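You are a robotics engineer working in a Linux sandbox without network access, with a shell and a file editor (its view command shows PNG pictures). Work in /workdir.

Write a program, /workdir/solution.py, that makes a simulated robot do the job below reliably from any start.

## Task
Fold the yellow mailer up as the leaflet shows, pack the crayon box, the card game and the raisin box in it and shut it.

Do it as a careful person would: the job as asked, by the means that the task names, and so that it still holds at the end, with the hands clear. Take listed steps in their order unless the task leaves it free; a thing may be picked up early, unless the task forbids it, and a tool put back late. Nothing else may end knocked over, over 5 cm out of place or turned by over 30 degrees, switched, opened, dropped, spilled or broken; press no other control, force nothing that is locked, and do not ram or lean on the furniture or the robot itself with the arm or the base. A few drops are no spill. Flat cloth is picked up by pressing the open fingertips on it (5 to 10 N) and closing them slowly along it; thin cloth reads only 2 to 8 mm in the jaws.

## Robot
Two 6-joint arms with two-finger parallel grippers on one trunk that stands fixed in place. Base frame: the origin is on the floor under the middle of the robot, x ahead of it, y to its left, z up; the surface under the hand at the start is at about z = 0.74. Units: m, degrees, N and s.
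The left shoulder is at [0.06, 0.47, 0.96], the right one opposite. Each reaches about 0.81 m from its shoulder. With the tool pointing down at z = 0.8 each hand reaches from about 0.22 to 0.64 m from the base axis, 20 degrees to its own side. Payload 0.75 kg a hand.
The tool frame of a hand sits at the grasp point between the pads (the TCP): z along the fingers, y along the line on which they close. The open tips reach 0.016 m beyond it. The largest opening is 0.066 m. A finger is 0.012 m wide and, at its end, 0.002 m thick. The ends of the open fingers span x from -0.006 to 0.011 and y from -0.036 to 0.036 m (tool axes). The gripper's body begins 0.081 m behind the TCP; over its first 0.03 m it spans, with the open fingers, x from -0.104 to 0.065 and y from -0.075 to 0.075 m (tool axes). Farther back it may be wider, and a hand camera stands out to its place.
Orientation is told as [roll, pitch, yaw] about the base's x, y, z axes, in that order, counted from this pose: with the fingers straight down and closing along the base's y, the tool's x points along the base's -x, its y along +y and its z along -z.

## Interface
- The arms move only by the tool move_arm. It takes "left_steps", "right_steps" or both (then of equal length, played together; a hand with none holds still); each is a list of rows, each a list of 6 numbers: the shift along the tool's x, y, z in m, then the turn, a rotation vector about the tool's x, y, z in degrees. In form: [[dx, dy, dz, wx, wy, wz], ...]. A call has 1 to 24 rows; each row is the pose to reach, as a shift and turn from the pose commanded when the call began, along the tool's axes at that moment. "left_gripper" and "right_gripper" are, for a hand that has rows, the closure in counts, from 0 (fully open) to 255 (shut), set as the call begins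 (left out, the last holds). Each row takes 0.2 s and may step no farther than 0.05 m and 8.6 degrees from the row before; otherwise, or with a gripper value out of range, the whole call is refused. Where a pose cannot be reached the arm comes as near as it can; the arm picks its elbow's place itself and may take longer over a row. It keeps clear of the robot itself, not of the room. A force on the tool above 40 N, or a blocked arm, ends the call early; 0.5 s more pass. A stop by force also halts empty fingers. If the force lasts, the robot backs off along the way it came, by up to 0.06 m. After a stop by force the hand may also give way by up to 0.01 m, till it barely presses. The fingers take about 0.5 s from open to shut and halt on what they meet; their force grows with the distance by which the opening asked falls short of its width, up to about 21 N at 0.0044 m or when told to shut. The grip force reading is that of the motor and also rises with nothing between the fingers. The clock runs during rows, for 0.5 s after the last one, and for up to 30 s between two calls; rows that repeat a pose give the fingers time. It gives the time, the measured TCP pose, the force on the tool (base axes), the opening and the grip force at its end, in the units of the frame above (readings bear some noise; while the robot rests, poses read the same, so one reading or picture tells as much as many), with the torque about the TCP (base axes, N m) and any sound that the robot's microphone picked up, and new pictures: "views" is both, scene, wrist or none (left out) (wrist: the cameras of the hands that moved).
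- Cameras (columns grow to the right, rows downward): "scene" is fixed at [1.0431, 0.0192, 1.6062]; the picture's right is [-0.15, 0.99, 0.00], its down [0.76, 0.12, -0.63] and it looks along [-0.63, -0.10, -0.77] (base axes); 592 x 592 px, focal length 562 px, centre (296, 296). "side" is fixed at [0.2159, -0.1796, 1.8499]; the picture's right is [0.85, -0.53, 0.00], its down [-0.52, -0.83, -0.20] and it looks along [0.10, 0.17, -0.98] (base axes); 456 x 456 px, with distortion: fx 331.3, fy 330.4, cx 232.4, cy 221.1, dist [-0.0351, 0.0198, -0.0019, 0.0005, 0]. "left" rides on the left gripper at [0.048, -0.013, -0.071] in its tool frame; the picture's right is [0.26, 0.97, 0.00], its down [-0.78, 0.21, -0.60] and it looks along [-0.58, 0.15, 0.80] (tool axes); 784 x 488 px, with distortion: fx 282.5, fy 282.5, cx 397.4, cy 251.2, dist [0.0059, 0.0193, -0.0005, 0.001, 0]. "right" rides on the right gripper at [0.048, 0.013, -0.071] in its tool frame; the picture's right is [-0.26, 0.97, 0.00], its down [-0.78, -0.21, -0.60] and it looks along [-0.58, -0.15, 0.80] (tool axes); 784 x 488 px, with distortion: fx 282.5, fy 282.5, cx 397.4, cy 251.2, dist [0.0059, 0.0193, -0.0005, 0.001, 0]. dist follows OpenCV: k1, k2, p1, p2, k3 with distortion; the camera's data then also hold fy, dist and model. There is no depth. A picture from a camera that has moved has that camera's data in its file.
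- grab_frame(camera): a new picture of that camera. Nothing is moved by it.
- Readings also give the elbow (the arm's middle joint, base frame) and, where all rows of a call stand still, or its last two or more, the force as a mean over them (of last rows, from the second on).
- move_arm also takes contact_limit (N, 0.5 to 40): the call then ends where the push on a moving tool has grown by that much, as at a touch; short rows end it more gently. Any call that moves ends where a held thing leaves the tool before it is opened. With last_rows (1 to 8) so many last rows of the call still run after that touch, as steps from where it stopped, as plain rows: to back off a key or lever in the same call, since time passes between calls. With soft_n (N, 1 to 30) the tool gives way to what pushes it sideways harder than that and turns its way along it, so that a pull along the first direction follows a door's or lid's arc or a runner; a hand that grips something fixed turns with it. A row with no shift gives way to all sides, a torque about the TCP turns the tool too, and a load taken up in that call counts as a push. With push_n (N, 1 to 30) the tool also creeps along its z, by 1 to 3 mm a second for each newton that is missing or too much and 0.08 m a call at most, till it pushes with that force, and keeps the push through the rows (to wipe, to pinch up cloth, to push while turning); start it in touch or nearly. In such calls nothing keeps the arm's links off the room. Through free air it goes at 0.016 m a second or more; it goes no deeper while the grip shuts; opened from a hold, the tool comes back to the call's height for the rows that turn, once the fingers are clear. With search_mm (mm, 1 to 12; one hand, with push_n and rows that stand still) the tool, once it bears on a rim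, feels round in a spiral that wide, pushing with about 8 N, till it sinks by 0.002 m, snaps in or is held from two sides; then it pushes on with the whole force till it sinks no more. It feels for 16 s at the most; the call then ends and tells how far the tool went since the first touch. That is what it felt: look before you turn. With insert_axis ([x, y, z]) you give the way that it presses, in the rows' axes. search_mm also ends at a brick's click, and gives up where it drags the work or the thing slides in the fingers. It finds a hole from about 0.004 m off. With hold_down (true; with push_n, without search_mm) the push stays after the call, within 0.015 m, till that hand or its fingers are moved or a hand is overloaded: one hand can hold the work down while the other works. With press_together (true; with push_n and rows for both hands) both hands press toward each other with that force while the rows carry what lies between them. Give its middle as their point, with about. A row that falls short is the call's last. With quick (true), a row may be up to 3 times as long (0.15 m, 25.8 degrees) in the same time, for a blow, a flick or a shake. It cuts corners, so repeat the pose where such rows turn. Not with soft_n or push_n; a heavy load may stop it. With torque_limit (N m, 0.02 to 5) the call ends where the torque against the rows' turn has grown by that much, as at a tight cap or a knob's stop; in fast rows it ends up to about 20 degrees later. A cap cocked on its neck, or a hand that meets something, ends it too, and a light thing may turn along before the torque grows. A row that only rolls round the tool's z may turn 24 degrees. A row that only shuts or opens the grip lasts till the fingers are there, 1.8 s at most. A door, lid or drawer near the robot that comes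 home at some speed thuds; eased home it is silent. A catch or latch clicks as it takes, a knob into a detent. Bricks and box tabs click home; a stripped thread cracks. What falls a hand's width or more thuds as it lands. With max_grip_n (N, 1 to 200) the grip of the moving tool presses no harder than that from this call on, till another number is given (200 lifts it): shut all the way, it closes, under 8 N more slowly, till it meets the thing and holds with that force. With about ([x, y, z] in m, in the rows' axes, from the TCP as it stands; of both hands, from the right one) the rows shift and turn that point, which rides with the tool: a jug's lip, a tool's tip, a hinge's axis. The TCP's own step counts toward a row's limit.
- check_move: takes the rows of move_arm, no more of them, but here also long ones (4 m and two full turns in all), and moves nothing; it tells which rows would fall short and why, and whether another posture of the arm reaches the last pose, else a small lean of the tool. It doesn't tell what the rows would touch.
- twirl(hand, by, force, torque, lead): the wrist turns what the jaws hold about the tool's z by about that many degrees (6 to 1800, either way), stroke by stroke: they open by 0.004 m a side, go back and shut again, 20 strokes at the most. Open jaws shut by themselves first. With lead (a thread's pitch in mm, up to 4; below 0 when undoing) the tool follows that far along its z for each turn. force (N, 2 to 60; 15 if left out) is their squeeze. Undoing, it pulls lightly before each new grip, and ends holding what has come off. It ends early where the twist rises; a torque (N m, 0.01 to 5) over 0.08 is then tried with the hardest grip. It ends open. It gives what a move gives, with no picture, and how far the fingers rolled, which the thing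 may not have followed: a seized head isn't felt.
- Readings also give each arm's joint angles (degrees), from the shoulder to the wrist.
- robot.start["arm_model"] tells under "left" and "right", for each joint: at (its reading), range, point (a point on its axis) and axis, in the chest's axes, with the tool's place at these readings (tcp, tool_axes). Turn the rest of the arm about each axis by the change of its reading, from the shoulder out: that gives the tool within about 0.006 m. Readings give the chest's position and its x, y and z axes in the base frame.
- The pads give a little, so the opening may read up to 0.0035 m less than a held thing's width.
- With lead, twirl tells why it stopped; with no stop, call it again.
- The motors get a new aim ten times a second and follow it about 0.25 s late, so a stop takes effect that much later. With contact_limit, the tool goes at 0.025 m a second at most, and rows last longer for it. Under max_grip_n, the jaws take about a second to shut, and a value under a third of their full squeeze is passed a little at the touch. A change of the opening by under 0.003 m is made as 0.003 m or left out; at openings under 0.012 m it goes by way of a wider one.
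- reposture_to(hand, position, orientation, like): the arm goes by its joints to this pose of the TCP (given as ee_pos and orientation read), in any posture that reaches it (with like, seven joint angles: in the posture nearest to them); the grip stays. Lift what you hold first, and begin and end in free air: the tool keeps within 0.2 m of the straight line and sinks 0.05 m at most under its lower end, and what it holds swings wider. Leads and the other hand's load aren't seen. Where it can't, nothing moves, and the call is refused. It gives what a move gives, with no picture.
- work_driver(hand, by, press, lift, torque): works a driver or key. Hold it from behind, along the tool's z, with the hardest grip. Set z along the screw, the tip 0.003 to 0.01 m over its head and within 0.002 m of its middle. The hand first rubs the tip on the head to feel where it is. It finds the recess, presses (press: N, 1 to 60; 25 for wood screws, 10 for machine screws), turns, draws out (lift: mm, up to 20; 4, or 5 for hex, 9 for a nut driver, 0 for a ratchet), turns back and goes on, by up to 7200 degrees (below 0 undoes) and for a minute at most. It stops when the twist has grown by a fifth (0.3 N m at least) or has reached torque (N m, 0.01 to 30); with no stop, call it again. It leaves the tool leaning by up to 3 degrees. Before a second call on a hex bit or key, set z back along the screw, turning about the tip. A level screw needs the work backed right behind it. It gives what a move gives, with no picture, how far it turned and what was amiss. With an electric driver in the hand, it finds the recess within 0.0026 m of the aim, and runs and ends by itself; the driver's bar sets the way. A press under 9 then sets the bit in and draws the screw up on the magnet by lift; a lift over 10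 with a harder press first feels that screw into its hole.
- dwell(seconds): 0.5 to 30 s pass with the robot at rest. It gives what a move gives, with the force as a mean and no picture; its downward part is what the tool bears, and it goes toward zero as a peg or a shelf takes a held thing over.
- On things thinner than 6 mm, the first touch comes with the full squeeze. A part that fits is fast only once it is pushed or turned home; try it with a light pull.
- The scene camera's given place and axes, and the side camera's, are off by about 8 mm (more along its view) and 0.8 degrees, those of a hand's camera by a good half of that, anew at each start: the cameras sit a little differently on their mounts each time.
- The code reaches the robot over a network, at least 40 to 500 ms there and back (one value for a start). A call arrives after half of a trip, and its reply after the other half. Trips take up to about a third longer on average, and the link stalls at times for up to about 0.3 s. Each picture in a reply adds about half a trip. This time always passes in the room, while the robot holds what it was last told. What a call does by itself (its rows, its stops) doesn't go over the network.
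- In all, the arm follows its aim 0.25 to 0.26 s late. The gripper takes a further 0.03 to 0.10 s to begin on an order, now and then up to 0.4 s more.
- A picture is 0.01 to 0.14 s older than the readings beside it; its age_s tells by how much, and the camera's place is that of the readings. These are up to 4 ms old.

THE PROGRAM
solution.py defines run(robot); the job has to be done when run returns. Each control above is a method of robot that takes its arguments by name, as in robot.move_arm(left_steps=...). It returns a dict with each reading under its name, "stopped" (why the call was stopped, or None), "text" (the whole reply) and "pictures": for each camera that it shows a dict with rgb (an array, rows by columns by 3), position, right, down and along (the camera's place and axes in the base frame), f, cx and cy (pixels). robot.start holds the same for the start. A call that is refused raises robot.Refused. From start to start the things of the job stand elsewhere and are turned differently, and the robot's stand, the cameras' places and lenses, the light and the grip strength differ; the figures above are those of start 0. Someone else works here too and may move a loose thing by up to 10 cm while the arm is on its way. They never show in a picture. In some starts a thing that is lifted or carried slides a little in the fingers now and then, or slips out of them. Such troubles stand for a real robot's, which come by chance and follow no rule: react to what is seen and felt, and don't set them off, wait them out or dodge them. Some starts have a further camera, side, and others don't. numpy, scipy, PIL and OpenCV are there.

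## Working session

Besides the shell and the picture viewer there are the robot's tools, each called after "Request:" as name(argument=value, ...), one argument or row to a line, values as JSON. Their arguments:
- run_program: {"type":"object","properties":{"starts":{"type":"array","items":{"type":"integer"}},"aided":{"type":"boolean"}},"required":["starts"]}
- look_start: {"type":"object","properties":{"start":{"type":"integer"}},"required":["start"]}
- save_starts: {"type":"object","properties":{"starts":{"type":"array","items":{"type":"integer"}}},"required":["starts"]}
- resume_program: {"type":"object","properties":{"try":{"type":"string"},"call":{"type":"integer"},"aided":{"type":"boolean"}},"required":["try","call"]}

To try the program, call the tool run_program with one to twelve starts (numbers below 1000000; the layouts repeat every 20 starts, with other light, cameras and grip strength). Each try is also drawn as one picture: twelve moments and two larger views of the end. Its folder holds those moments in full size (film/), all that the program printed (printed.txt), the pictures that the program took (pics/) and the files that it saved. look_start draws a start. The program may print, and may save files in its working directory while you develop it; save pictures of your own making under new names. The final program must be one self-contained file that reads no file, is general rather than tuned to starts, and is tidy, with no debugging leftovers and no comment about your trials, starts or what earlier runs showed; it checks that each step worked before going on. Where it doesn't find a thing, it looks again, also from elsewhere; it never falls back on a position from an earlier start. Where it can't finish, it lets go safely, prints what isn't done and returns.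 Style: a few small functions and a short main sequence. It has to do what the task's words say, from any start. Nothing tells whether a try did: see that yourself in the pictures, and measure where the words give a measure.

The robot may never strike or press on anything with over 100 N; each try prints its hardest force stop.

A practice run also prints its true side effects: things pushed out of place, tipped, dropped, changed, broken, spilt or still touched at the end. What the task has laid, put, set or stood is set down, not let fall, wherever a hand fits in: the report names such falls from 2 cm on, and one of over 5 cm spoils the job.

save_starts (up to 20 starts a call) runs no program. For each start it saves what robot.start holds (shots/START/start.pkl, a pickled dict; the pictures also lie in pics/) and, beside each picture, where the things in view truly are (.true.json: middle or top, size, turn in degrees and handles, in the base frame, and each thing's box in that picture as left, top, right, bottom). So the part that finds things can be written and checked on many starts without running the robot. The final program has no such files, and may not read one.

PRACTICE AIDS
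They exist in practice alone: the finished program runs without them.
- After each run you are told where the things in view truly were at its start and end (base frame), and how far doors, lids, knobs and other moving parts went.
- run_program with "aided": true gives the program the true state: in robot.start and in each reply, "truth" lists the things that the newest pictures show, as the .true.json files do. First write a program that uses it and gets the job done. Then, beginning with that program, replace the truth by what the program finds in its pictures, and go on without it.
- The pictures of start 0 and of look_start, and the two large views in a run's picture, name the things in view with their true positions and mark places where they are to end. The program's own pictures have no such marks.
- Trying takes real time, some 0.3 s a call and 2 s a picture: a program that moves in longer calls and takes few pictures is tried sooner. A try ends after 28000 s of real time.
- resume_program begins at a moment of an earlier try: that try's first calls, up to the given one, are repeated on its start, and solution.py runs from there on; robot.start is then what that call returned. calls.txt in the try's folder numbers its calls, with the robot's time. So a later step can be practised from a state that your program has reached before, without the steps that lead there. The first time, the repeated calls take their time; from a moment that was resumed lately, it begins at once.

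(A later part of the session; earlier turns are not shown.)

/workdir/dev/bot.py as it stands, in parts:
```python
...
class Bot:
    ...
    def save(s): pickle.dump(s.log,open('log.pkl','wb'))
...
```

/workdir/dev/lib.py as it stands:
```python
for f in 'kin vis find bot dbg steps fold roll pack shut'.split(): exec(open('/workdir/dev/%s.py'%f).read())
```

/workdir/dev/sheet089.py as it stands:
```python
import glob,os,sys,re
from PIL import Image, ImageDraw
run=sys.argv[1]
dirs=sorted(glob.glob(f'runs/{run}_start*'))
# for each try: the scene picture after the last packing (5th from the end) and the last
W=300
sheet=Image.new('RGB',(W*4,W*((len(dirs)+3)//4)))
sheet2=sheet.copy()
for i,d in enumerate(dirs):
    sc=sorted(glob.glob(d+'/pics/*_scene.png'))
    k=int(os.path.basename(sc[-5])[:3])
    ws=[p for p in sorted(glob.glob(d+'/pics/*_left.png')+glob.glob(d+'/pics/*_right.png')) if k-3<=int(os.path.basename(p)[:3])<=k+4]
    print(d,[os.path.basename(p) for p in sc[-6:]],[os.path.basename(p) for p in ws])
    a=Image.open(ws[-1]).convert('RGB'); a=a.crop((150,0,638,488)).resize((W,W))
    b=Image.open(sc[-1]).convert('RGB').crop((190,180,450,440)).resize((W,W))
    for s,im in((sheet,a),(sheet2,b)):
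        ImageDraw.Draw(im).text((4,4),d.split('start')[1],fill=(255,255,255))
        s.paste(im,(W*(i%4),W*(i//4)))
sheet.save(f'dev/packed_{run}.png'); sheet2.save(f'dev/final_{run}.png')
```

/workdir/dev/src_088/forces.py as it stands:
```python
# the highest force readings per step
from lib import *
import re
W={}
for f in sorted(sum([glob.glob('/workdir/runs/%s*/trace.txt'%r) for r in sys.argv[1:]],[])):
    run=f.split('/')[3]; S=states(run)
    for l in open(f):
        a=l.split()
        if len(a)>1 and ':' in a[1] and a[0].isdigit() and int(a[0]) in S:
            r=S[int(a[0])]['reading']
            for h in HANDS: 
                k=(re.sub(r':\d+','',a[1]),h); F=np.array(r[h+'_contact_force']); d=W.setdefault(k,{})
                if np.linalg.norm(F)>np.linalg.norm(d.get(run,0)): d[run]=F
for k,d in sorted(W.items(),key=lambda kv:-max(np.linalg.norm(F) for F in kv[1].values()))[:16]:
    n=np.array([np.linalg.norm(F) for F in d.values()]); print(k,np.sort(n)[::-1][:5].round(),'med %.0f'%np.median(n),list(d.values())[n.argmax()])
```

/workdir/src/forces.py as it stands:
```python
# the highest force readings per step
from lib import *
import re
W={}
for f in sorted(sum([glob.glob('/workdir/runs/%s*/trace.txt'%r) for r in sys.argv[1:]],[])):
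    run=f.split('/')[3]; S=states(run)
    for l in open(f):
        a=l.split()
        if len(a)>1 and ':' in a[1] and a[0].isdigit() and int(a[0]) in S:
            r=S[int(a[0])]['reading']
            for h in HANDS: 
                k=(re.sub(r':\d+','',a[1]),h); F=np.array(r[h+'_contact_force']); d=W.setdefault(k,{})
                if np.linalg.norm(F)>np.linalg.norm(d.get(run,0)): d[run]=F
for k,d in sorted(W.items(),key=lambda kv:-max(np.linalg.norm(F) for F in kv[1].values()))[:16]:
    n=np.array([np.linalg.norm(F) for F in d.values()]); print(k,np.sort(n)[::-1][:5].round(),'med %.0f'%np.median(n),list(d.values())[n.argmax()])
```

Request:
run_program(
  starts=[112,113,114,115,116,117,118,119],
  aided=false,
)

```text
start 112: the program ran to its end; ended at 1820 s after 658 calls; force stops 0; side effects: none; picture: runs/090_start112/film.png
truly, at the start (base frame, m): yellow mailer middle [0.403, 0.085, 0.741], turned -35.0 degrees; crayon box middle [0.273, 0.314, 0.748], turned 160.0 degrees; yellow mailer inside top [0.406, 0.088, 0.743], turned -35.0 degrees; card game middle [0.404, -0.192, 0.749], turned 153.0 degrees; raisin box middle [0.292, -0.419, 0.749], turned -159.0 degrees; yellow mailer front wall middle [0.352, 0.013, 0.741], turned to 0.0 degrees (shut 90.0, open 0.0); yellow mailer right front ear middle [0.45, -0.056, 0.741], turned to -0.0 degrees (shut 90.0, open 0.0); yellow mailer left front ear middle [0.255, 0.083, 0.741], turned to -0.0 degrees (shut 90.0, open 0.0); yellow mailer left outer wall middle [0.297, 0.161, 0.741], turned to -0.0 degrees (shut 90.0, open 0.0); yellow mailer left wall top middle [0.267, 0.181, 0.741], turned to 0.0 degrees (shut 90.0, open 0.0); yellow mailer left inner wall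 middle [0.239, 0.202, 0.741], turned to 0.0 degrees (shut 90.0, open 0.0); yellow mailer right outer wall middle [0.51, 0.009, 0.741], turned to -0.0 degrees (shut 90.0, open 0.0); yellow mailer right wall top middle [0.539, -0.012, 0.741], turned to 0.0 degrees (shut 90.0, open 0.0); yellow mailer left back ear middle [0.356, 0.226, 0.741], turned to 0.0 degrees (shut 90.0, open 0.0); yellow mailer right inner wall middle [0.568, -0.032, 0.741], turned to 0.0 degrees (shut 90.0, open 0.0); yellow mailer back wall middle [0.455, 0.158, 0.741], turned to -0.0 degrees (shut 90.0, open 0.0)
truly, at the end (base frame, m): yellow mailer middle [0.424, -0.005, 0.741], turned -89.0 degrees; yellow mailer right wall top middle [0.426, -0.1, 0.807], turned to 82.9 degrees (shut 90.0, open 0.0); yellow mailer left wall top middle [0.421, 0.09, 0.807], turned to 80.8 degrees (shut 90.0, open 0.0); yellow mailer left outer wall middle [0.421, 0.093, 0.774], turned to 89.6 degrees (shut 90.0, open 0.0); yellow mailer right outer wall middle [0.426, -0.104, 0.774], turned to 89.6 degrees (shut 90.0, open 0.0); yellow mailer right inner wall middle [0.426, -0.097, 0.775], turned to 96.4 degrees (shut 90.0, open 0.0); yellow mailer left inner wall middle [0.422, 0.086, 0.776], turned to 98.5 degrees (shut 90.0, open 0.0); yellow mailer right lid wing middle [0.427, -0.089, 0.78], turned to 97.1 degrees (shut 90.0, open 0.0); yellow mailer left lid wing middle [0.423, 0.078, 0.78], turned to 98.2 degrees (shut 90.0, open 0.0); yellow mailer front wall middle [0.367, -0.007, 0.774], turned to 89.2 degrees (shut 90.0, open 0.0); yellow mailer lid middle [0.424, -0.005, 0.804], turned to 91.3 degrees (shut 90.0, open 0.0); yellow mailer tuck flap middle [0.37, -0.007, 0.773], turned to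 88.4 degrees (shut 90.0, open 0.0); yellow mailer back wall middle [0.48, -0.004, 0.774], turned to 91.2 degrees (shut 90.0, open 0.0)
truly, parts that move: yellow mailer front wall turns from 90 (shut) to 0 (open) degrees: 0 at the start, 0 to 151.1 on the way, 89.2 at the end; yellow mailer right front ear turns from 90 (shut) to 0 (open) degrees: -0 at the start, -45 to 155.6 on the way, 89.5 at the end; yellow mailer left front ear turns from 90 (shut) to 0 (open) degrees: -0 at the start, -45 to 154.2 on the way, 89.5 at the end; yellow mailer left outer wall turns from 90 (shut) to 0 (open) degrees: -0 at the start, -0 to 90.4 on the way, 89.6 at the end; yellow mailer left wall top turns from 90 (shut) to 0 (open) degrees: 0 at the start, -3.2 to 110.5 on the way, 80.8 at the end; yellow mailer left inner wall turns from 90 (shut) to 0 (open) degrees: 0 at the start, 0 to 105.4 on the way, 98.5 at the end; yellow mailer right outer wall turns from 90 (shut) to 0 (open) degrees: -0 at the start, -0 to 90.4 on the way, 89.6 at the end; yellow mailer right wall top turns from 90 (shut) to 0 (open) degrees: 0 at the start, -3.4 to 111.1 on the way, 82.9 at the end
clearing the card game away: the card game is not where it was
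The mailer is folded, packed and shut.

start 113: the program ran to its end; ended at 1882 s after 749 calls; force stops 0; side effects: none; picture: runs/090_start113/film.png
truly, at the start (base frame, m): yellow mailer middle [0.367, 0.006, 0.741], turned 37.0 degrees; crayon box middle [0.382, 0.331, 0.748], turned -28.0 degrees; yellow mailer inside top [0.365, 0.009, 0.743], turned 37.0 degrees; card game middle [0.444, -0.31, 0.749], turned 25.0 degrees; raisin box middle [0.457, -0.162, 0.749], turned -160.0 degrees; yellow mailer left front ear middle [0.324, -0.137, 0.741], turned to -0.0 degrees (shut 90.0, open 0.0); yellow mailer lid middle [0.261, 0.147, 0.741], turned to -0.0 degrees (shut 90.0, open 0.0); yellow mailer back wall middle [0.314, 0.077, 0.741], turned to -0.0 degrees (shut 90.0, open 0.0); yellow mailer left outer wall middle [0.263, -0.073, 0.741], turned to -0.0 degrees (shut 90.0, open 0.0); yellow mailer left lid wing middle [0.173, 0.08, 0.741], turned to 0.0 degrees (shut 90.0, open 0.0); yellow mailer left wall top middle [0.234, -0.095, 0.741], turned to 0.0 degrees (shut 90.0, open 0.0); yellow mailer left inner wall middle [0.206, -0.116, 0.741], turned to 0.0 degrees (shut 90.0, open 0.0); yellow mailer left back ear middle [0.219, 0.003, 0.741], turned to 0.0 degrees (shut 90.0, open 0.0); yellow mailer tuck flap middle [0.211, 0.213, 0.741], turned to -0.0 degrees (shut 90.0, open 0.0); yellow mailer right lid wing middle [0.35, 0.213, 0.741], turned to 0.0 degrees (shut 90.0, open 0.0); yellow mailer right back ear middle [0.411, 0.148, 0.741], turned to 0.0 degrees (shut 90.0, open 0.0)
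truly, at the end (base frame, m): yellow mailer middle [0.427, -0.001, 0.741], turned -89.0 degrees; yellow mailer left wall top middle [0.424, 0.094, 0.807], turned to 80.5 degrees (shut 90.0, open 0.0); yellow mailer right wall top middle [0.429, -0.097, 0.807], turned to 83.4 degrees (shut 90.0, open 0.0); yellow mailer left outer wall middle [0.424, 0.097, 0.774], turned to 89.6 degrees (shut 90.0, open 0.0); yellow mailer left inner wall middle [0.424, 0.09, 0.776], turned to 98.8 degrees (shut 90.0, open 0.0); yellow mailer right outer wall middle [0.429, -0.1, 0.774], turned to 89.6 degrees (shut 90.0, open 0.0); yellow mailer left lid wing middle [0.426, 0.082, 0.781], turned to 99.8 degrees (shut 90.0, open 0.0); yellow mailer right inner wall middle [0.429, -0.093, 0.775], turned to 95.9 degrees (shut 90.0, open 0.0); yellow mailer right lid wing middle [0.43, -0.086, 0.78], turned to 96.5 degrees (shut 90.0, open 0.0); yellow mailer front wall middle [0.37, -0.003, 0.774], turned to 89.2 degrees (shut 90.0, open 0.0); yellow mailer tuck flap middle [0.373, -0.003, 0.773], turned to 88.4 degrees (shut 90.0, open 0.0); yellow mailer lid middle [0.427, -0.001, 0.804], turned to 91.2 degrees (shut 90.0, open 0.0); yellow mailer back wall middle [0.483, 0.0, 0.774], turned to 91.2 degrees (shut 90.0, open 0.0)
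truly, parts that move: yellow mailer left front ear turns from 90 (shut) to 0 (open) degrees: -0 at the start, -46.1 to 154.5 on the way, 89.5 at the end; yellow mailer lid turns from 90 (shut) to 0 (open) degrees: -0 at the start, -4.5 to 91.3 on the way, 91.2 at the end; yellow mailer back wall turns from 90 (shut) to 0 (open) degrees: -0 at the start, -0 to 91.2 on the way, 91.2 at the end; yellow mailer left outer wall turns from 90 (shut) to 0 (open) degrees: -0 at the start, -0 to 90.4 on the way, 89.6 at the end; yellow mailer left lid wing turns from 90 (shut) to 0 (open) degrees: 0 at the start, 0 to 166.4 on the way, 99.8 at the end; yellow mailer left wall top turns from 90 (shut) to 0 (open) degrees: 0 at the start, -1.6 to 113.1 on the way, 80.5 at the end; yellow mailer left inner wall turns from 90 (shut) to 0 (open) degrees: 0 at the start, 0 to 111 on the way, 98.8 at the end; yellow mailer left back ear turns from 90 (shut) to 0 (open) degrees: 0 at the start, 0 to 167.5 on the way, 89.5 at the end
The mailer is folded, packed and shut.

start 114: the program ran to its end; ended at 1968 s after 666 calls; force stops 0; side effects: none; picture: runs/090_start114/film.png
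truly, at the start (base frame, m): yellow mailer middle [0.286, -0.207, 0.741], turned -104.0 degrees; crayon box middle [0.478, 0.149, 0.748], turned -173.0 degrees; yellow mailer inside top [0.289, -0.208, 0.743], turned -104.0 degrees; card game middle [0.238, -0.524, 0.749], turned 126.0 degrees; raisin box middle [0.453, -0.454, 0.749], turned -52.0 degrees; yellow mailer left inner wall middle [0.336, -0.012, 0.741], turned to 0.0 degrees (shut 90.0, open 0.0); yellow mailer left wall top middle [0.327, -0.046, 0.741], turned to 0.0 degrees (shut 90.0, open 0.0); yellow mailer left outer wall middle [0.318, -0.08, 0.741], turned to -0.0 degrees (shut 90.0, open 0.0); yellow mailer left front ear middle [0.231, -0.069, 0.741], turned to -0.0 degrees (shut 90.0, open 0.0); yellow mailer right wall top middle [0.244, -0.369, 0.741], turned to 0.0 degrees (shut 90.0, open 0.0); yellow mailer right inner wall middle [0.235, -0.403, 0.741], turned to 0.0 degrees (shut 90.0, open 0.0); yellow mailer right back ear middle [0.341, -0.345, 0.741], turned to 0.0 degrees (shut 90.0, open 0.0); yellow mailer right outer wall middle [0.253, -0.334, 0.741], turned to -0.0 degrees (shut 90.0, open 0.0); yellow mailer left back ear middle [0.4, -0.113, 0.741], turned to 0.0 degrees (shut 90.0, open 0.0); yellow mailer right lid wing middle [0.429, -0.359, 0.741], turned to 0.0 degrees (shut 90.0, open 0.0); yellow mailer front wall middle [0.2, -0.185, 0.741], turned to 0.0 degrees (shut 90.0, open 0.0)
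truly, at the end (base frame, m): yellow mailer middle [0.417, 0.0, 0.741], turned -87.0 degrees; yellow mailer left wall top middle [0.412, 0.095, 0.807], turned to 80.6 degrees (shut 90.0, open 0.0); yellow mailer right wall top middle [0.422, -0.095, 0.807], turned to 83.2 degrees (shut 90.0, open 0.0); yellow mailer left outer wall middle [0.412, 0.098, 0.774], turned to 89.6 degrees (shut 90.0, open 0.0); yellow mailer left inner wall middle [0.412, 0.091, 0.776], turned to 98.6 degrees (shut 90.0, open 0.0); yellow mailer left lid wing middle [0.414, 0.083, 0.78], turned to 98.1 degrees (shut 90.0, open 0.0); yellow mailer right outer wall middle [0.422, -0.099, 0.774], turned to 89.6 degrees (shut 90.0, open 0.0); yellow mailer right inner wall middle [0.421, -0.091, 0.775], turned to 96.2 degrees (shut 90.0, open 0.0); yellow mailer right lid wing middle [0.422, -0.084, 0.78], turned to 96.8 degrees (shut 90.0, open 0.0); yellow mailer lid middle [0.417, 0.0, 0.804], turned to 91.4 degrees (shut 90.0, open 0.0); yellow mailer front wall middle [0.36, -0.003, 0.774], turned to 89.4 degrees (shut 90.0, open 0.0); yellow mailer tuck flap middle [0.363, -0.003, 0.773], turned to 88.2 degrees (shut 90.0, open 0.0); yellow mailer back wall middle [0.473, 0.003, 0.774], turned to 91.0 degrees (shut 90.0, open 0.0)
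truly, parts that move: yellow mailer left inner wall turns from 90 (shut) to 0 (open) degrees: 0 at the start, 0 to 107 on the way, 98.6 at the end; yellow mailer left wall top turns from 90 (shut) to 0 (open) degrees: 0 at the start, -4.7 to 106.9 on the way, 80.6 at the end; yellow mailer left outer wall turns from 90 (shut) to 0 (open) degrees: -0 at the start, -0 to 90.4 on the way, 89.6 at the end; yellow mailer left front ear turns from 90 (shut) to 0 (open) degrees: -0 at the start, -44.7 to 153.9 on the way, 89.5 at the end; yellow mailer right wall top turns from 90 (shut) to 0 (open) degrees: 0 at the start, -4.9 to 109.4 on the way, 83.2 at the end; yellow mailer right inner wall turns from 90 (shut) to 0 (open) degrees: 0 at the start, 0 to 106.9 on the way, 96.2 at the end; yellow mailer right back ear turns from 90 (shut) to 0 (open) degrees: 0 at the start, 0 to 163.1 on the way, 89.5 at the end; yellow mailer right outer wall turns from 90 (shut) to 0 (open) degrees: -0 at the start, -0.1 to 90.4 on the way, 89.6 at the end
The mailer is folded, packed and shut.

start 115: the program ran to its end; ended at 1836 s after 647 calls; force stops 0; side effects: none; picture: runs/090_start115/film.png
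truly, at the start (base frame, m): yellow mailer middle [0.358, 0.079, 0.741], turned -105.0 degrees; crayon box middle [0.355, 0.44, 0.748], turned 179.0 degrees; yellow mailer inside top [0.362, 0.078, 0.743], turned -105.0 degrees; card game middle [0.525, -0.183, 0.749], turned 63.0 degrees; raisin box middle [0.428, -0.269, 0.749], turned 51.0 degrees; yellow mailer right wall top middle [0.315, -0.082, 0.741], turned to 0.0 degrees (shut 90.0, open 0.0); yellow mailer right inner wall middle [0.306, -0.116, 0.741], turned to 0.0 degrees (shut 90.0, open 0.0); yellow mailer right outer wall middle [0.325, -0.048, 0.741], turned to -0.0 degrees (shut 90.0, open 0.0); yellow mailer right front ear middle [0.243, -0.014, 0.741], turned to -0.0 degrees (shut 90.0, open 0.0); yellow mailer right back ear middle [0.412, -0.06, 0.741], turned to 0.0 degrees (shut 90.0, open 0.0); yellow mailer left inner wall middle [0.411, 0.274, 0.741], turned to 0.0 degrees (shut 90.0, open 0.0); yellow mailer left wall top middle [0.402, 0.24, 0.741], turned to 0.0 degrees (shut 90.0, open 0.0); yellow mailer left outer wall middle [0.392, 0.206, 0.741], turned to -0.0 degrees (shut 90.0, open 0.0); yellow mailer front wall middle [0.273, 0.102, 0.741], turned to 0.0 degrees (shut 90.0, open 0.0); yellow mailer left back ear middle [0.474, 0.172, 0.741], turned to 0.0 degrees (shut 90.0, open 0.0); yellow mailer left front ear middle [0.305, 0.218, 0.741], turned to -0.0 degrees (shut 90.0, open 0.0)
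truly, at the end (base frame, m): yellow mailer middle [0.409, 0.004, 0.741], turned -88.0 degrees; yellow mailer left wall top middle [0.406, 0.099, 0.807], turned to 80.9 degrees (shut 90.0, open 0.0); yellow mailer right wall top middle [0.412, -0.091, 0.807], turned to 83.2 degrees (shut 90.0, open 0.0); yellow mailer left outer wall middle [0.406, 0.102, 0.774], turned to 89.6 degrees (shut 90.0, open 0.0); yellow mailer right outer wall middle [0.412, -0.095, 0.774], turned to 89.6 degrees (shut 90.0, open 0.0); yellow mailer left inner wall middle [0.406, 0.095, 0.776], turned to 98.4 degrees (shut 90.0, open 0.0); yellow mailer left lid wing middle [0.407, 0.088, 0.78], turned to 96.8 degrees (shut 90.0, open 0.0); yellow mailer right inner wall middle [0.412, -0.088, 0.775], turned to 96.1 degrees (shut 90.0, open 0.0); yellow mailer right lid wing middle [0.413, -0.079, 0.78], turned to 98.8 degrees (shut 90.0, open 0.0); yellow mailer lid middle [0.409, 0.004, 0.804], turned to 91.2 degrees (shut 90.0, open 0.0); yellow mailer front wall middle [0.352, 0.002, 0.774], turned to 89.2 degrees (shut 90.0, open 0.0); yellow mailer tuck flap middle [0.355, 0.002, 0.773], turned to 88.4 degrees (shut 90.0, open 0.0); yellow mailer back wall middle [0.465, 0.006, 0.774], turned to 91.2 degrees (shut 90.0, open 0.0)
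truly, parts that move: yellow mailer right wall top turns from 90 (shut) to 0 (open) degrees: 0 at the start, -3.9 to 110.3 on the way, 83.2 at the end; yellow mailer right inner wall turns from 90 (shut) to 0 (open) degrees: 0 at the start, 0 to 110.2 on the way, 96.1 at the end; yellow mailer right outer wall turns from 90 (shut) to 0 (open) degrees: -0 at the start, -0.4 to 90.4 on the way, 89.6 at the end; yellow mailer right front ear turns from 90 (shut) to 0 (open) degrees: -0 at the start, -50.8 to 154.6 on the way, 89.5 at the end; yellow mailer right back ear turns from 90 (shut) to 0 (open) degrees: 0 at the start, 0 to 161.8 on the way, 89.5 at the end; yellow mailer left inner wall turns from 90 (shut) to 0 (open) degrees: 0 at the start, -0.1 to 108.4 on the way, 98.4 at the end; yellow mailer left wall top turns from 90 (shut) to 0 (open) degrees: 0 at the start, -6.2 to 107.4 on the way, 80.9 at the end; yellow mailer left outer wall turns from 90 (shut) to 0 (open) degrees: -0 at the start, -0 to 90.4 on the way, 89.6 at the end
The mailer is folded, packed and shut.

start 116: the program ran to its end; ended at 2029 s after 719 calls; force stops 1, the hardest at 40 N; side effects: none; picture: runs/090_start116/film.png
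truly, at the start (base frame, m): yellow mailer middle [0.35, 0.145, 0.741], turned 146.0 degrees; crayon box middle [0.357, 0.363, 0.748], turned -25.0 degrees; yellow mailer inside top [0.348, 0.142, 0.743], turned 146.0 degrees; card game middle [0.551, -0.341, 0.749], turned -67.0 degrees; raisin box middle [0.368, -0.368, 0.749], turned 21.0 degrees; yellow mailer front wall middle [0.4, 0.219, 0.741], turned to 0.0 degrees (shut 90.0, open 0.0); yellow mailer left lid wing middle [0.344, -0.064, 0.741], turned to 0.0 degrees (shut 90.0, open 0.0); yellow mailer left front ear middle [0.499, 0.151, 0.741], turned to -0.0 degrees (shut 90.0, open 0.0); yellow mailer left outer wall middle [0.459, 0.072, 0.741], turned to -0.0 degrees (shut 90.0, open 0.0); yellow mailer back wall middle [0.301, 0.071, 0.741], turned to -0.0 degrees (shut 90.0, open 0.0); yellow mailer left back ear middle [0.401, 0.005, 0.741], turned to 0.0 degrees (shut 90.0, open 0.0); yellow mailer right front ear middle [0.299, 0.284, 0.741], turned to -0.0 degrees (shut 90.0, open 0.0); yellow mailer right outer wall middle [0.241, 0.218, 0.741], turned to -0.0 degrees (shut 90.0, open 0.0); yellow mailer lid middle [0.252, -0.002, 0.741], turned to -0.0 degrees (shut 90.0, open 0.0); yellow mailer tuck flap middle [0.206, -0.072, 0.741], turned to -0.0 degrees (shut 90.0, open 0.0); yellow mailer left wall top middle [0.489, 0.052, 0.741], turned to 0.0 degrees (shut 90.0, open 0.0)
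truly, at the end (base frame, m): yellow mailer middle [0.407, 0.004, 0.741], turned -89.0 degrees; yellow mailer left wall top middle [0.405, 0.099, 0.807], turned to 80.5 degrees (shut 90.0, open 0.0); yellow mailer right wall top middle [0.409, -0.091, 0.807], turned to 84.1 degrees (shut 90.0, open 0.0); yellow mailer left outer wall middle [0.405, 0.103, 0.774], turned to 89.7 degrees (shut 90.0, open 0.0); yellow mailer left inner wall middle [0.405, 0.095, 0.776], turned to 98.8 degrees (shut 90.0, open 0.0); yellow mailer left lid wing middle [0.406, 0.088, 0.78], turned to 98.1 degrees (shut 90.0, open 0.0); yellow mailer right outer wall middle [0.409, -0.094, 0.774], turned to 89.6 degrees (shut 90.0, open 0.0); yellow mailer right inner wall middle [0.409, -0.087, 0.775], turned to 95.2 degrees (shut 90.0, open 0.0); yellow mailer right lid wing middle [0.409, -0.079, 0.78], turned to 99.5 degrees (shut 90.0, open 0.0); yellow mailer lid middle [0.407, 0.004, 0.804], turned to 91.3 degrees (shut 90.0, open 0.0); yellow mailer front wall middle [0.35, 0.003, 0.774], turned to 89.2 degrees (shut 90.0, open 0.0); yellow mailer tuck flap middle [0.353, 0.003, 0.773], turned to 88.3 degrees (shut 90.0, open 0.0); yellow mailer back wall middle [0.463, 0.005, 0.774], turned to 91.1 degrees (shut 90.0, open 0.0)
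truly, parts that move: yellow mailer front wall turns from 90 (shut) to 0 (open) degrees: 0 at the start, 0 to 155 on the way, 89.2 at the end; yellow mailer left lid wing turns from 90 (shut) to 0 (open) degrees: 0 at the start, 0 to 163.5 on the way, 98.1 at the end; yellow mailer left front ear turns from 90 (shut) to 0 (open) degrees: -0 at the start, -58.6 to 153 on the way, 89.5 at the end; yellow mailer left outer wall turns from 90 (shut) to 0 (open) degrees: -0 at the start, -0 to 90.4 on the way, 89.7 at the end; yellow mailer back wall turns from 90 (shut) to 0 (open) degrees: -0 at the start, -0.1 to 91.5 on the way, 91.1 at the end; yellow mailer left back ear turns from 90 (shut) to 0 (open) degrees: 0 at the start, 0 to 168 on the way, 89.5 at the end; yellow mailer right front ear turns from 90 (shut) to 0 (open) degrees: -0 at the start, -58.6 to 154.6 on the way, 89.5 at the end; yellow mailer right outer wall turns from 90 (shut) to 0 (open) degrees: -0 at the start, -2.3 to 90.4 on the way, 89.6 at the end
folding the front: stopped in row 5 (left hand): the force on the tool passed its limit at 40 N (the readings are from after the stop); the commanded pose is now the measured one
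The mailer is folded, packed and shut.

start 117: the program ran to its end; ended at 1811 s after 665 calls; force stops 0; side effects: none; picture: runs/090_start117/film.png
truly, at the start (base frame, m): yellow mailer middle [0.31, 0.07, 0.741], turned -109.0 degrees; crayon box middle [0.268, 0.429, 0.748], turned 149.0 degrees; yellow mailer inside top [0.314, 0.069, 0.743], turned -109.0 degrees; card game middle [0.309, -0.238, 0.749], turned 167.0 degrees; raisin box middle [0.447, -0.254, 0.749], turned -57.0 degrees; yellow mailer left wall top middle [0.364, 0.228, 0.741], turned to 0.0 degrees (shut 90.0, open 0.0); yellow mailer left outer wall middle [0.352, 0.194, 0.741], turned to -0.0 degrees (shut 90.0, open 0.0); yellow mailer left inner wall middle [0.375, 0.262, 0.741], turned to 0.0 degrees (shut 90.0, open 0.0); yellow mailer left front ear middle [0.266, 0.212, 0.741], turned to -0.0 degrees (shut 90.0, open 0.0); yellow mailer left back ear middle [0.432, 0.156, 0.741], turned to 0.0 degrees (shut 90.0, open 0.0); yellow mailer right back ear middle [0.355, -0.072, 0.741], turned to 0.0 degrees (shut 90.0, open 0.0); yellow mailer right wall top middle [0.257, -0.088, 0.741], turned to 0.0 degrees (shut 90.0, open 0.0); yellow mailer right inner wall middle [0.246, -0.121, 0.741], turned to 0.0 degrees (shut 90.0, open 0.0); yellow mailer right outer wall middle [0.268, -0.054, 0.741], turned to -0.0 degrees (shut 90.0, open 0.0); yellow mailer right lid wing middle [0.442, -0.092, 0.741], turned to 0.0 degrees (shut 90.0, open 0.0); yellow mailer front wall middle [0.226, 0.098, 0.741], turned to 0.0 degrees (shut 90.0, open 0.0)
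truly, at the end (base frame, m): yellow mailer middle [0.428, -0.001, 0.741], turned -88.0 degrees; yellow mailer right wall top middle [0.431, -0.096, 0.807], turned to 83.2 degrees (shut 90.0, open 0.0); yellow mailer left wall top middle [0.424, 0.094, 0.807], turned to 80.6 degrees (shut 90.0, open 0.0); yellow mailer right outer wall middle [0.431, -0.099, 0.774], turned to 89.6 degrees (shut 90.0, open 0.0); yellow mailer left outer wall middle [0.424, 0.097, 0.774], turned to 89.6 degrees (shut 90.0, open 0.0); yellow mailer right inner wall middle [0.431, -0.092, 0.775], turned to 96.2 degrees (shut 90.0, open 0.0); yellow mailer right lid wing middle [0.432, -0.085, 0.78], turned to 97.0 degrees (shut 90.0, open 0.0); yellow mailer left inner wall middle [0.424, 0.09, 0.776], turned to 98.7 degrees (shut 90.0, open 0.0); yellow mailer front wall middle [0.371, -0.003, 0.774], turned to 89.2 degrees (shut 90.0, open 0.0); yellow mailer tuck flap middle [0.374, -0.003, 0.773], turned to 88.4 degrees (shut 90.0, open 0.0); yellow mailer lid middle [0.428, -0.001, 0.804], turned to 91.2 degrees (shut 90.0, open 0.0); yellow mailer back wall middle [0.484, 0.001, 0.774], turned to 91.2 degrees (shut 90.0, open 0.0)
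truly, parts that move: yellow mailer left wall top turns from 90 (shut) to 0 (open) degrees: 0 at the start, -5.7 to 105 on the way, 80.6 at the end; yellow mailer left outer wall turns from 90 (shut) to 0 (open) degrees: -0 at the start, -0 to 90.4 on the way, 89.6 at the end; yellow mailer left inner wall turns from 90 (shut) to 0 (open) degrees: 0 at the start, 0 to 109.4 on the way, 98.7 at the end; yellow mailer left front ear turns from 90 (shut) to 0 (open) degrees: -0 at the start, -56.4 to 154.7 on the way, 89.5 at the end; yellow mailer left back ear turns from 90 (shut) to 0 (open) degrees: 0 at the start, 0 to 162.3 on the way, 89.5 at the end; yellow mailer right back ear turns from 90 (shut) to 0 (open) degrees: 0 at the start, 0 to 163.7 on the way, 89.5 at the end; yellow mailer right wall top turns from 90 (shut) to 0 (open) degrees: 0 at the start, -5 to 107.4 on the way, 83.2 at the end; yellow mailer right inner wall turns from 90 (shut) to 0 (open) degrees: 0 at the start, 0 to 111.3 on the way, 96.2 at the end
The mailer is folded, packed and shut.

start 118: the program ran to its end; ended at 1828 s after 689 calls; force stops 0; side effects: none; picture: runs/090_start118/film.png
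truly, at the start (base frame, m): yellow mailer middle [0.379, 0.028, 0.741], turned -133.0 degrees; crayon box middle [0.286, 0.387, 0.748], turned -1.0 degrees; yellow mailer inside top [0.382, 0.026, 0.743], turned -133.0 degrees; card game middle [0.306, -0.326, 0.749], turned -35.0 degrees; raisin box middle [0.41, -0.293, 0.749], turned 162.0 degrees; yellow mailer left front ear middle [0.397, 0.176, 0.741], turned to -0.0 degrees (shut 90.0, open 0.0); yellow mailer left outer wall middle [0.469, 0.124, 0.741], turned to -0.0 degrees (shut 90.0, open 0.0); yellow mailer front wall middle [0.314, 0.089, 0.741], turned to 0.0 degrees (shut 90.0, open 0.0); yellow mailer left wall top middle [0.493, 0.15, 0.741], turned to 0.0 degrees (shut 90.0, open 0.0); yellow mailer left inner wall middle [0.517, 0.176, 0.741], turned to 0.0 degrees (shut 90.0, open 0.0); yellow mailer right back ear middle [0.361, -0.119, 0.741], turned to 0.0 degrees (shut 90.0, open 0.0); yellow mailer right wall top middle [0.265, -0.093, 0.741], turned to 0.0 degrees (shut 90.0, open 0.0); yellow mailer right outer wall middle [0.289, -0.067, 0.741], turned to -0.0 degrees (shut 90.0, open 0.0); yellow mailer right inner wall middle [0.241, -0.119, 0.741], turned to 0.0 degrees (shut 90.0, open 0.0); yellow mailer left back ear middle [0.525, 0.056, 0.741], turned to 0.0 degrees (shut 90.0, open 0.0); yellow mailer right lid wing middle [0.432, -0.173, 0.741], turned to 0.0 degrees (shut 90.0, open 0.0)
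truly, at the end (base frame, m): yellow mailer middle [0.418, -0.003, 0.741], turned -87.0 degrees; yellow mailer left wall top middle [0.413, 0.092, 0.807], turned to 80.4 degrees (shut 90.0, open 0.0); yellow mailer right wall top middle [0.422, -0.098, 0.807], turned to 84.0 degrees (shut 90.0, open 0.0); yellow mailer left outer wall middle [0.413, 0.096, 0.774], turned to 89.7 degrees (shut 90.0, open 0.0); yellow mailer left inner wall middle [0.413, 0.089, 0.776], turned to 98.9 degrees (shut 90.0, open 0.0); yellow mailer right outer wall middle [0.422, -0.101, 0.774], turned to 89.6 degrees (shut 90.0, open 0.0); yellow mailer right inner wall middle [0.422, -0.094, 0.775], turned to 95.4 degrees (shut 90.0, open 0.0); yellow mailer right lid wing middle [0.423, -0.086, 0.78], turned to 98.7 degrees (shut 90.0, open 0.0); yellow mailer front wall middle [0.361, -0.005, 0.774], turned to 89.3 degrees (shut 90.0, open 0.0); yellow mailer lid middle [0.418, -0.003, 0.804], turned to 91.4 degrees (shut 90.0, open 0.0); yellow mailer tuck flap middle [0.364, -0.005, 0.773], turned to 88.2 degrees (shut 90.0, open 0.0); yellow mailer back wall middle [0.474, 0.0, 0.774], turned to 91.1 degrees (shut 90.0, open 0.0)
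truly, parts that move: yellow mailer left front ear turns from 90 (shut) to 0 (open) degrees: -0 at the start, -52.2 to 153.9 on the way, 89.5 at the end; yellow mailer left outer wall turns from 90 (shut) to 0 (open) degrees: -0 at the start, -0 to 90.4 on the way, 89.7 at the end; yellow mailer front wall turns from 90 (shut) to 0 (open) degrees: 0 at the start, 0 to 153.1 on the way, 89.3 at the end; yellow mailer left wall top turns from 90 (shut) to 0 (open) degrees: 0 at the start, -5 to 108.5 on the way, 80.4 at the end; yellow mailer left inner wall turns from 90 (shut) to 0 (open) degrees: 0 at the start, 0 to 107.9 on the way, 98.9 at the end; yellow mailer right back ear turns from 90 (shut) to 0 (open) degrees: 0 at the start, 0 to 161.6 on the way, 89.5 at the end; yellow mailer right wall top turns from 90 (shut) to 0 (open) degrees: 0 at the start, -1.1 to 113.3 on the way, 84 at the end; yellow mailer right outer wall turns from 90 (shut) to 0 (open) degrees: -0 at the start, -1 to 90.4 on the way, 89.6 at the end
The mailer is folded, packed and shut.

start 119: the program ran to its end; ended at 1853 s after 642 calls; force stops 0; side effects: none; picture: runs/090_start119/film.png
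truly, at the start (base frame, m): yellow mailer middle [0.307, 0.051, 0.741], turned -115.0 degrees; crayon box middle [0.319, 0.377, 0.748], turned -26.0 degrees; yellow mailer inside top [0.311, 0.049, 0.743], turned -115.0 degrees; card game middle [0.305, -0.22, 0.749], turned -122.0 degrees; raisin box middle [0.459, -0.206, 0.749], turned 16.0 degrees; yellow mailer right back ear middle [0.336, -0.095, 0.741], turned to 0.0 degrees (shut 90.0, open 0.0); yellow mailer right lid wing middle [0.42, -0.125, 0.741], turned to 0.0 degrees (shut 90.0, open 0.0); yellow mailer right wall top middle [0.236, -0.1, 0.741], turned to 0.0 degrees (shut 90.0, open 0.0); yellow mailer right outer wall middle [0.252, -0.068, 0.741], turned to -0.0 degrees (shut 90.0, open 0.0); yellow mailer right inner wall middle [0.221, -0.132, 0.741], turned to 0.0 degrees (shut 90.0, open 0.0); yellow mailer back wall middle [0.388, 0.013, 0.741], turned to -0.0 degrees (shut 90.0, open 0.0); yellow mailer left front ear middle [0.279, 0.197, 0.741], turned to -0.0 degrees (shut 90.0, open 0.0); yellow mailer left outer wall middle [0.363, 0.169, 0.741], turned to -0.0 degrees (shut 90.0, open 0.0); yellow mailer left wall top middle [0.378, 0.202, 0.741], turned to 0.0 degrees (shut 90.0, open 0.0); yellow mailer lid middle [0.467, -0.024, 0.741], turned to -0.0 degrees (shut 90.0, open 0.0); yellow mailer left inner wall middle [0.393, 0.234, 0.741], turned to 0.0 degrees (shut 90.0, open 0.0)
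truly, at the end (base frame, m): yellow mailer middle [0.422, 0.002, 0.741], turned -89.0 degrees; yellow mailer left wall top middle [0.42, 0.097, 0.807], turned to 81.4 degrees (shut 90.0, open 0.0); yellow mailer right wall top middle [0.424, -0.093, 0.807], turned to 83.4 degrees (shut 90.0, open 0.0); yellow mailer left outer wall middle [0.42, 0.1, 0.774], turned to 89.6 degrees (shut 90.0, open 0.0); yellow mailer left inner wall middle [0.42, 0.093, 0.776], turned to 97.9 degrees (shut 90.0, open 0.0); yellow mailer left lid wing middle [0.422, 0.086, 0.78], turned to 96.8 degrees (shut 90.0, open 0.0); yellow mailer right outer wall middle [0.424, -0.097, 0.774], turned to 89.6 degrees (shut 90.0, open 0.0); yellow mailer right inner wall middle [0.424, -0.09, 0.775], turned to 96.0 degrees (shut 90.0, open 0.0); yellow mailer right lid wing middle [0.425, -0.083, 0.78], turned to 96.4 degrees (shut 90.0, open 0.0); yellow mailer lid middle [0.423, 0.002, 0.804], turned to 91.3 degrees (shut 90.0, open 0.0); yellow mailer front wall middle [0.365, 0.001, 0.774], turned to 89.3 degrees (shut 90.0, open 0.0); yellow mailer back wall middle [0.478, 0.003, 0.774], turned to 91.1 degrees (shut 90.0, open 0.0)
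truly, parts that move: yellow mailer right back ear turns from 90 (shut) to 0 (open) degrees: 0 at the start, 0 to 162.4 on the way, 89.5 at the end; yellow mailer right lid wing turns from 90 (shut) to 0 (open) degrees: 0 at the start, -1.1 to 160.8 on the way, 96.4 at the end; yellow mailer right wall top turns from 90 (shut) to 0 (open) degrees: 0 at the start, -6.4 to 108.1 on the way, 83.4 at the end; yellow mailer right outer wall turns from 90 (shut) to 0 (open) degrees: -0 at the start, -0 to 90.4 on the way, 89.6 at the end; yellow mailer right inner wall turns from 90 (shut) to 0 (open) degrees: 0 at the start, 0 to 111.4 on the way, 96 at the end; yellow mailer back wall turns from 90 (shut) to 0 (open) degrees: -0 at the start, -0 to 91.2 on the way, 91.1 at the end; yellow mailer left front ear turns from 90 (shut) to 0 (open) degrees: -0 at the start, -38.9 to 154.2 on the way, 89.5 at the end; yellow mailer left outer wall turns from 90 (shut) to 0 (open) degrees: -0 at the start, -0 to 90.4 on the way, 89.6 at the end
packing the crayon box: the crayon box is not where it was
The mailer is folded, packed and shut.
```

```bash
cd /workdir; python dev/sheet089.py 090 >/dev/null; python - <<'E'
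from PIL import Image
a=Image.open('dev/packed_090.png');b=Image.open('dev/final_090.png')
s=Image.new('RGB',(a.width,a.height*2));s.paste(a,(0,0));s.paste(b,(0,a.height));s.save('dev/both_090.png')
E
grep -n -i -B6 -A3 "force" runs/090_start116/calls.txt | cut -c1-220 | head -30; src/tr 088_57 262 276 230
```

```text
264 fold_front:9 l[0,0,0] r[0,0,3] | front=12 RFE=10 
267 swing:10 l[0,0,0] r[-1,1,1]
268 swing:11 l[0,0,0] r[-2,-3,0]
269 swing:16 l[2,-1,-1] r[-5,-1,4]w60.5 | front=46 back=44 @396,10,-92 
270 swing:16 l[3,-2,0] r[-4,0,3]w30.9 | front=70 @395,9,-91,t1 
271 swing:16 l[3,-2,0] r[-4,-2,1]w31.1 | front=92 @395,9,-91 
272 fold_front:12 l[3,-4,0] r[-4,-4,-2] | front=105 @394,9,-90 
273 fold_front:12 l[4,-3,1] r[-4,-5,-1] | front=80 RT=1 @420,13,-86 
273 STOP fold_front:12 stopped in row 6 (left hand): the force on the tool passed its limit at 40 N (the readings are from after the stop); the commanded pose is now the measured one []
273 MISHAP stopped in row 6 (left hand): the force on the tool passed its limit at 40 N (the readings are from after the stop); the commanded pose is now the measured one ['fold_front', '_hmove', 'move', 'move']
274 withdraw:12 l[1,0,-1] r[3,-2,2] | front=60 back=43 @423,14,-85 
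276 withdraw:12 l[0,2,5] | @423,15,-86 
```

View /workdir/dev/both_090.png

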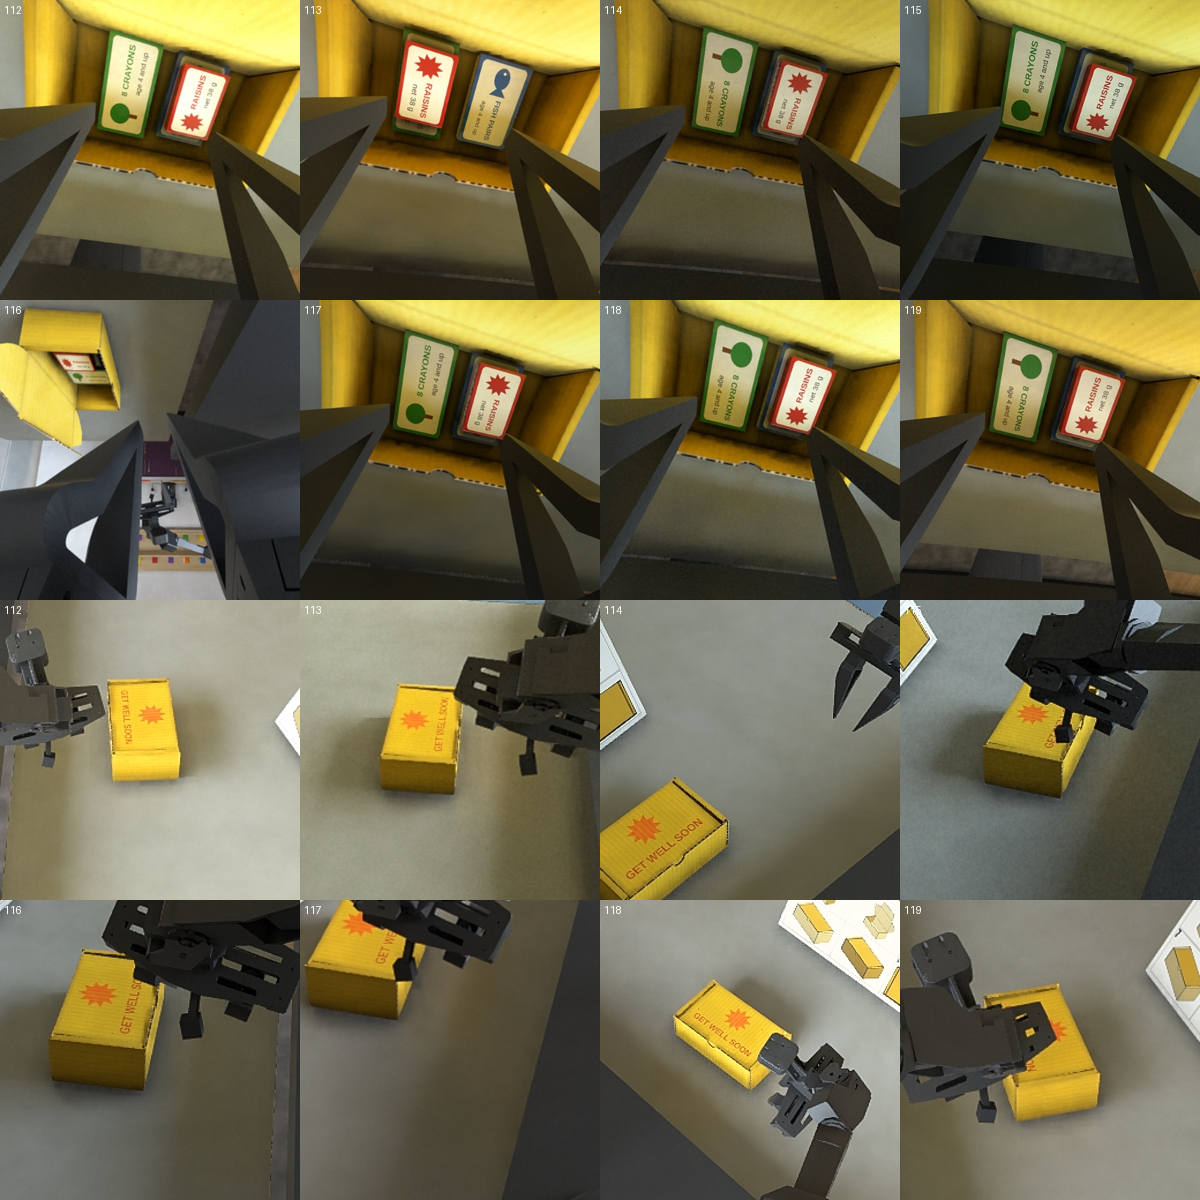

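```bash
cd /workdir; python src/forces.py 088 2>&1 | cut -c1-220 | head -30; grep -E "^(26[0-9]|27[0-4]) " runs/088_start57/printed.txt | cut -c1-330 | head -20; ls runs/090_start116/pics/*.png | tail -48 | head -22 | xargs -n1 basename | tr '\n' ' '; python - <<'E'
import glob,os
from PIL import Image
d='runs/090_start116'
sc=sorted(glob.glob(d+'/pics/*_scene.png'))
sh=Image.new('RGB',(1200,400))
for i,s in enumerate(sc[-8:-5]):
    k=int(os.path.basename(s)[:3])
    ws=[p for p in sorted(glob.glob(d+'/pics/*_left.png')) if k<int(os.path.basename(p)[:3])<=k+5]
    if ws: sh.paste(Image.open(ws[0]).convert('RGB').crop((150,0,638,488)).resize((400,400)),(400*i,0))
sh.save('dev/c116.png')
E
```

```text
('pry<start_back_ear', 'left') [31. 28. 25. 23. 22.] med 23 [-10.2  22.9  18.4]
('pry<start_back_ear', 'right') [24. 23. 21. 21. 21.] med 21 [ -9.1 -19.6  10.2]
('pry<start_front_ear', 'right') [24. 23. 23. 22. 20.] med 21 [ -6.3 -18.4  13.5]
('withdraw<withdraw', 'left') [23. 21. 20. 20. 19.] med 19 [-8.5  9.3 19.7]
('pry<start_front_ear', 'left') [23. 22. 20. 19. 16.] med 18 [-2.8 12.4 19.4]
('fold_front<fold_front_wall', 'left') [23. 20. 20. 19. 19.] med 19 [-8.2  8.6 19.6]
('pry<start_inner_wall', 'left') [21. 20. 20. 19. 18.] med 18 [-4.5 12.5 16.5]
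('pry<loosen_front', 'left') [21. 20. 19. 19. 18.] med 19 [-6.8  6.1 18.8]
('pry<start_inner_wall', 'right') [21. 20. 20. 20. 19.] med 20 [ -1.4 -11.6  17. ]
('swing<fold_front', 'left') [20. 19. 19. 19. 19.] med 19 [10.1 -7.3 15.8]
('pry<loosen_front', 'right') [20. 19. 18. 16. 15.] med 16 [-13.7 -10.5  10.2]
('approach<fold_front', 'left') [20. 19. 18. 16. 16.] med 16 [  9.4 -11.9  12.6]
('bear<hold_down', 'left') [19. 19. 19. 17. 17.] med 17 [ 7.8 -9.2 15.2]
('crease_top<fold_side_walls', 'right') [19. 19. 18. 17. 17.] med 17 [-4.3 -4.1 18.2]
('withdraw<withdraw', 'right') [19. 18. 18. 17. 17.] med 17 [-0.3 -2.1 19. ]
('approach<swing', 'left') [19. 18. 18. 17. 17.] med 17 [  8.6 -10.6  13.1]
598_left.png 610_left.png 610_right.png 611_scene.png 612_side.png 615_left.png 617_right.png 618_right.png 632_left.png 632_right.png 633_scene.png 634_side.png 637_left.png 639_right.png 640_right.png 652_left.png 652_right.png 653_scene.png 654_side.png 657_left.png 671_left.png 671_right.png 
```

View /workdir/dev/c116.png

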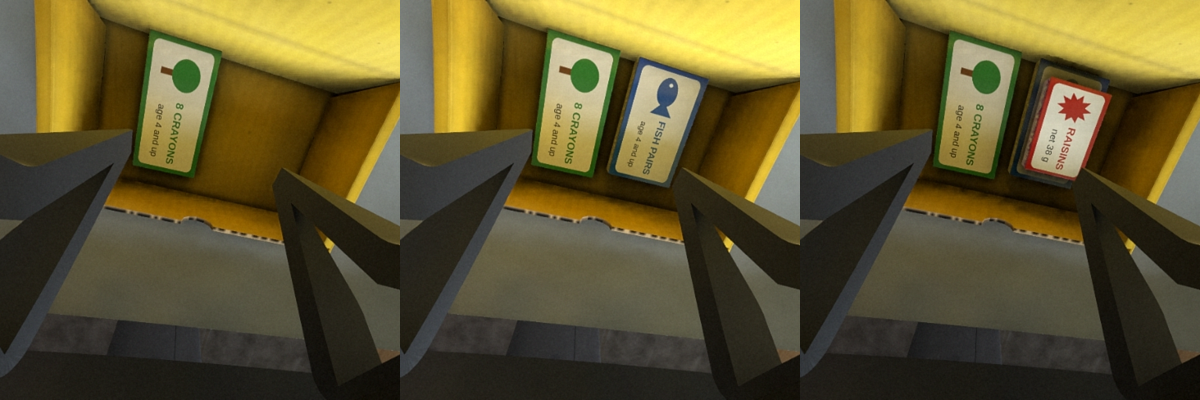

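```bash
cd /workdir; md5sum solution.py runs/089_start100/solution.py runs/090_start119/solution.py; grep -h -v "^The mailer is folded" runs/089_start*/printed.txt runs/090_start*/printed.txt | cut -c1-120
```

```text
25a552b5a44e1c2e533be635eeb68a2a  solution.py
25a552b5a44e1c2e533be635eeb68a2a  runs/089_start100/solution.py
25a552b5a44e1c2e533be635eeb68a2a  runs/090_start119/solution.py
clearing the crayon box away: the crayon box is not where it was
packing the raisin box: stopped in row 3 (right hand): the held thing left the tool; the commanded pose is now the measu
packing the card game: the card game is not in the fingers
clearing the card game away: the card game is not where it was
folding the front: stopped in row 5 (left hand): the force on the tool passed its limit at 40 N (the readings are from a
packing the crayon box: the crayon box is not where it was
```

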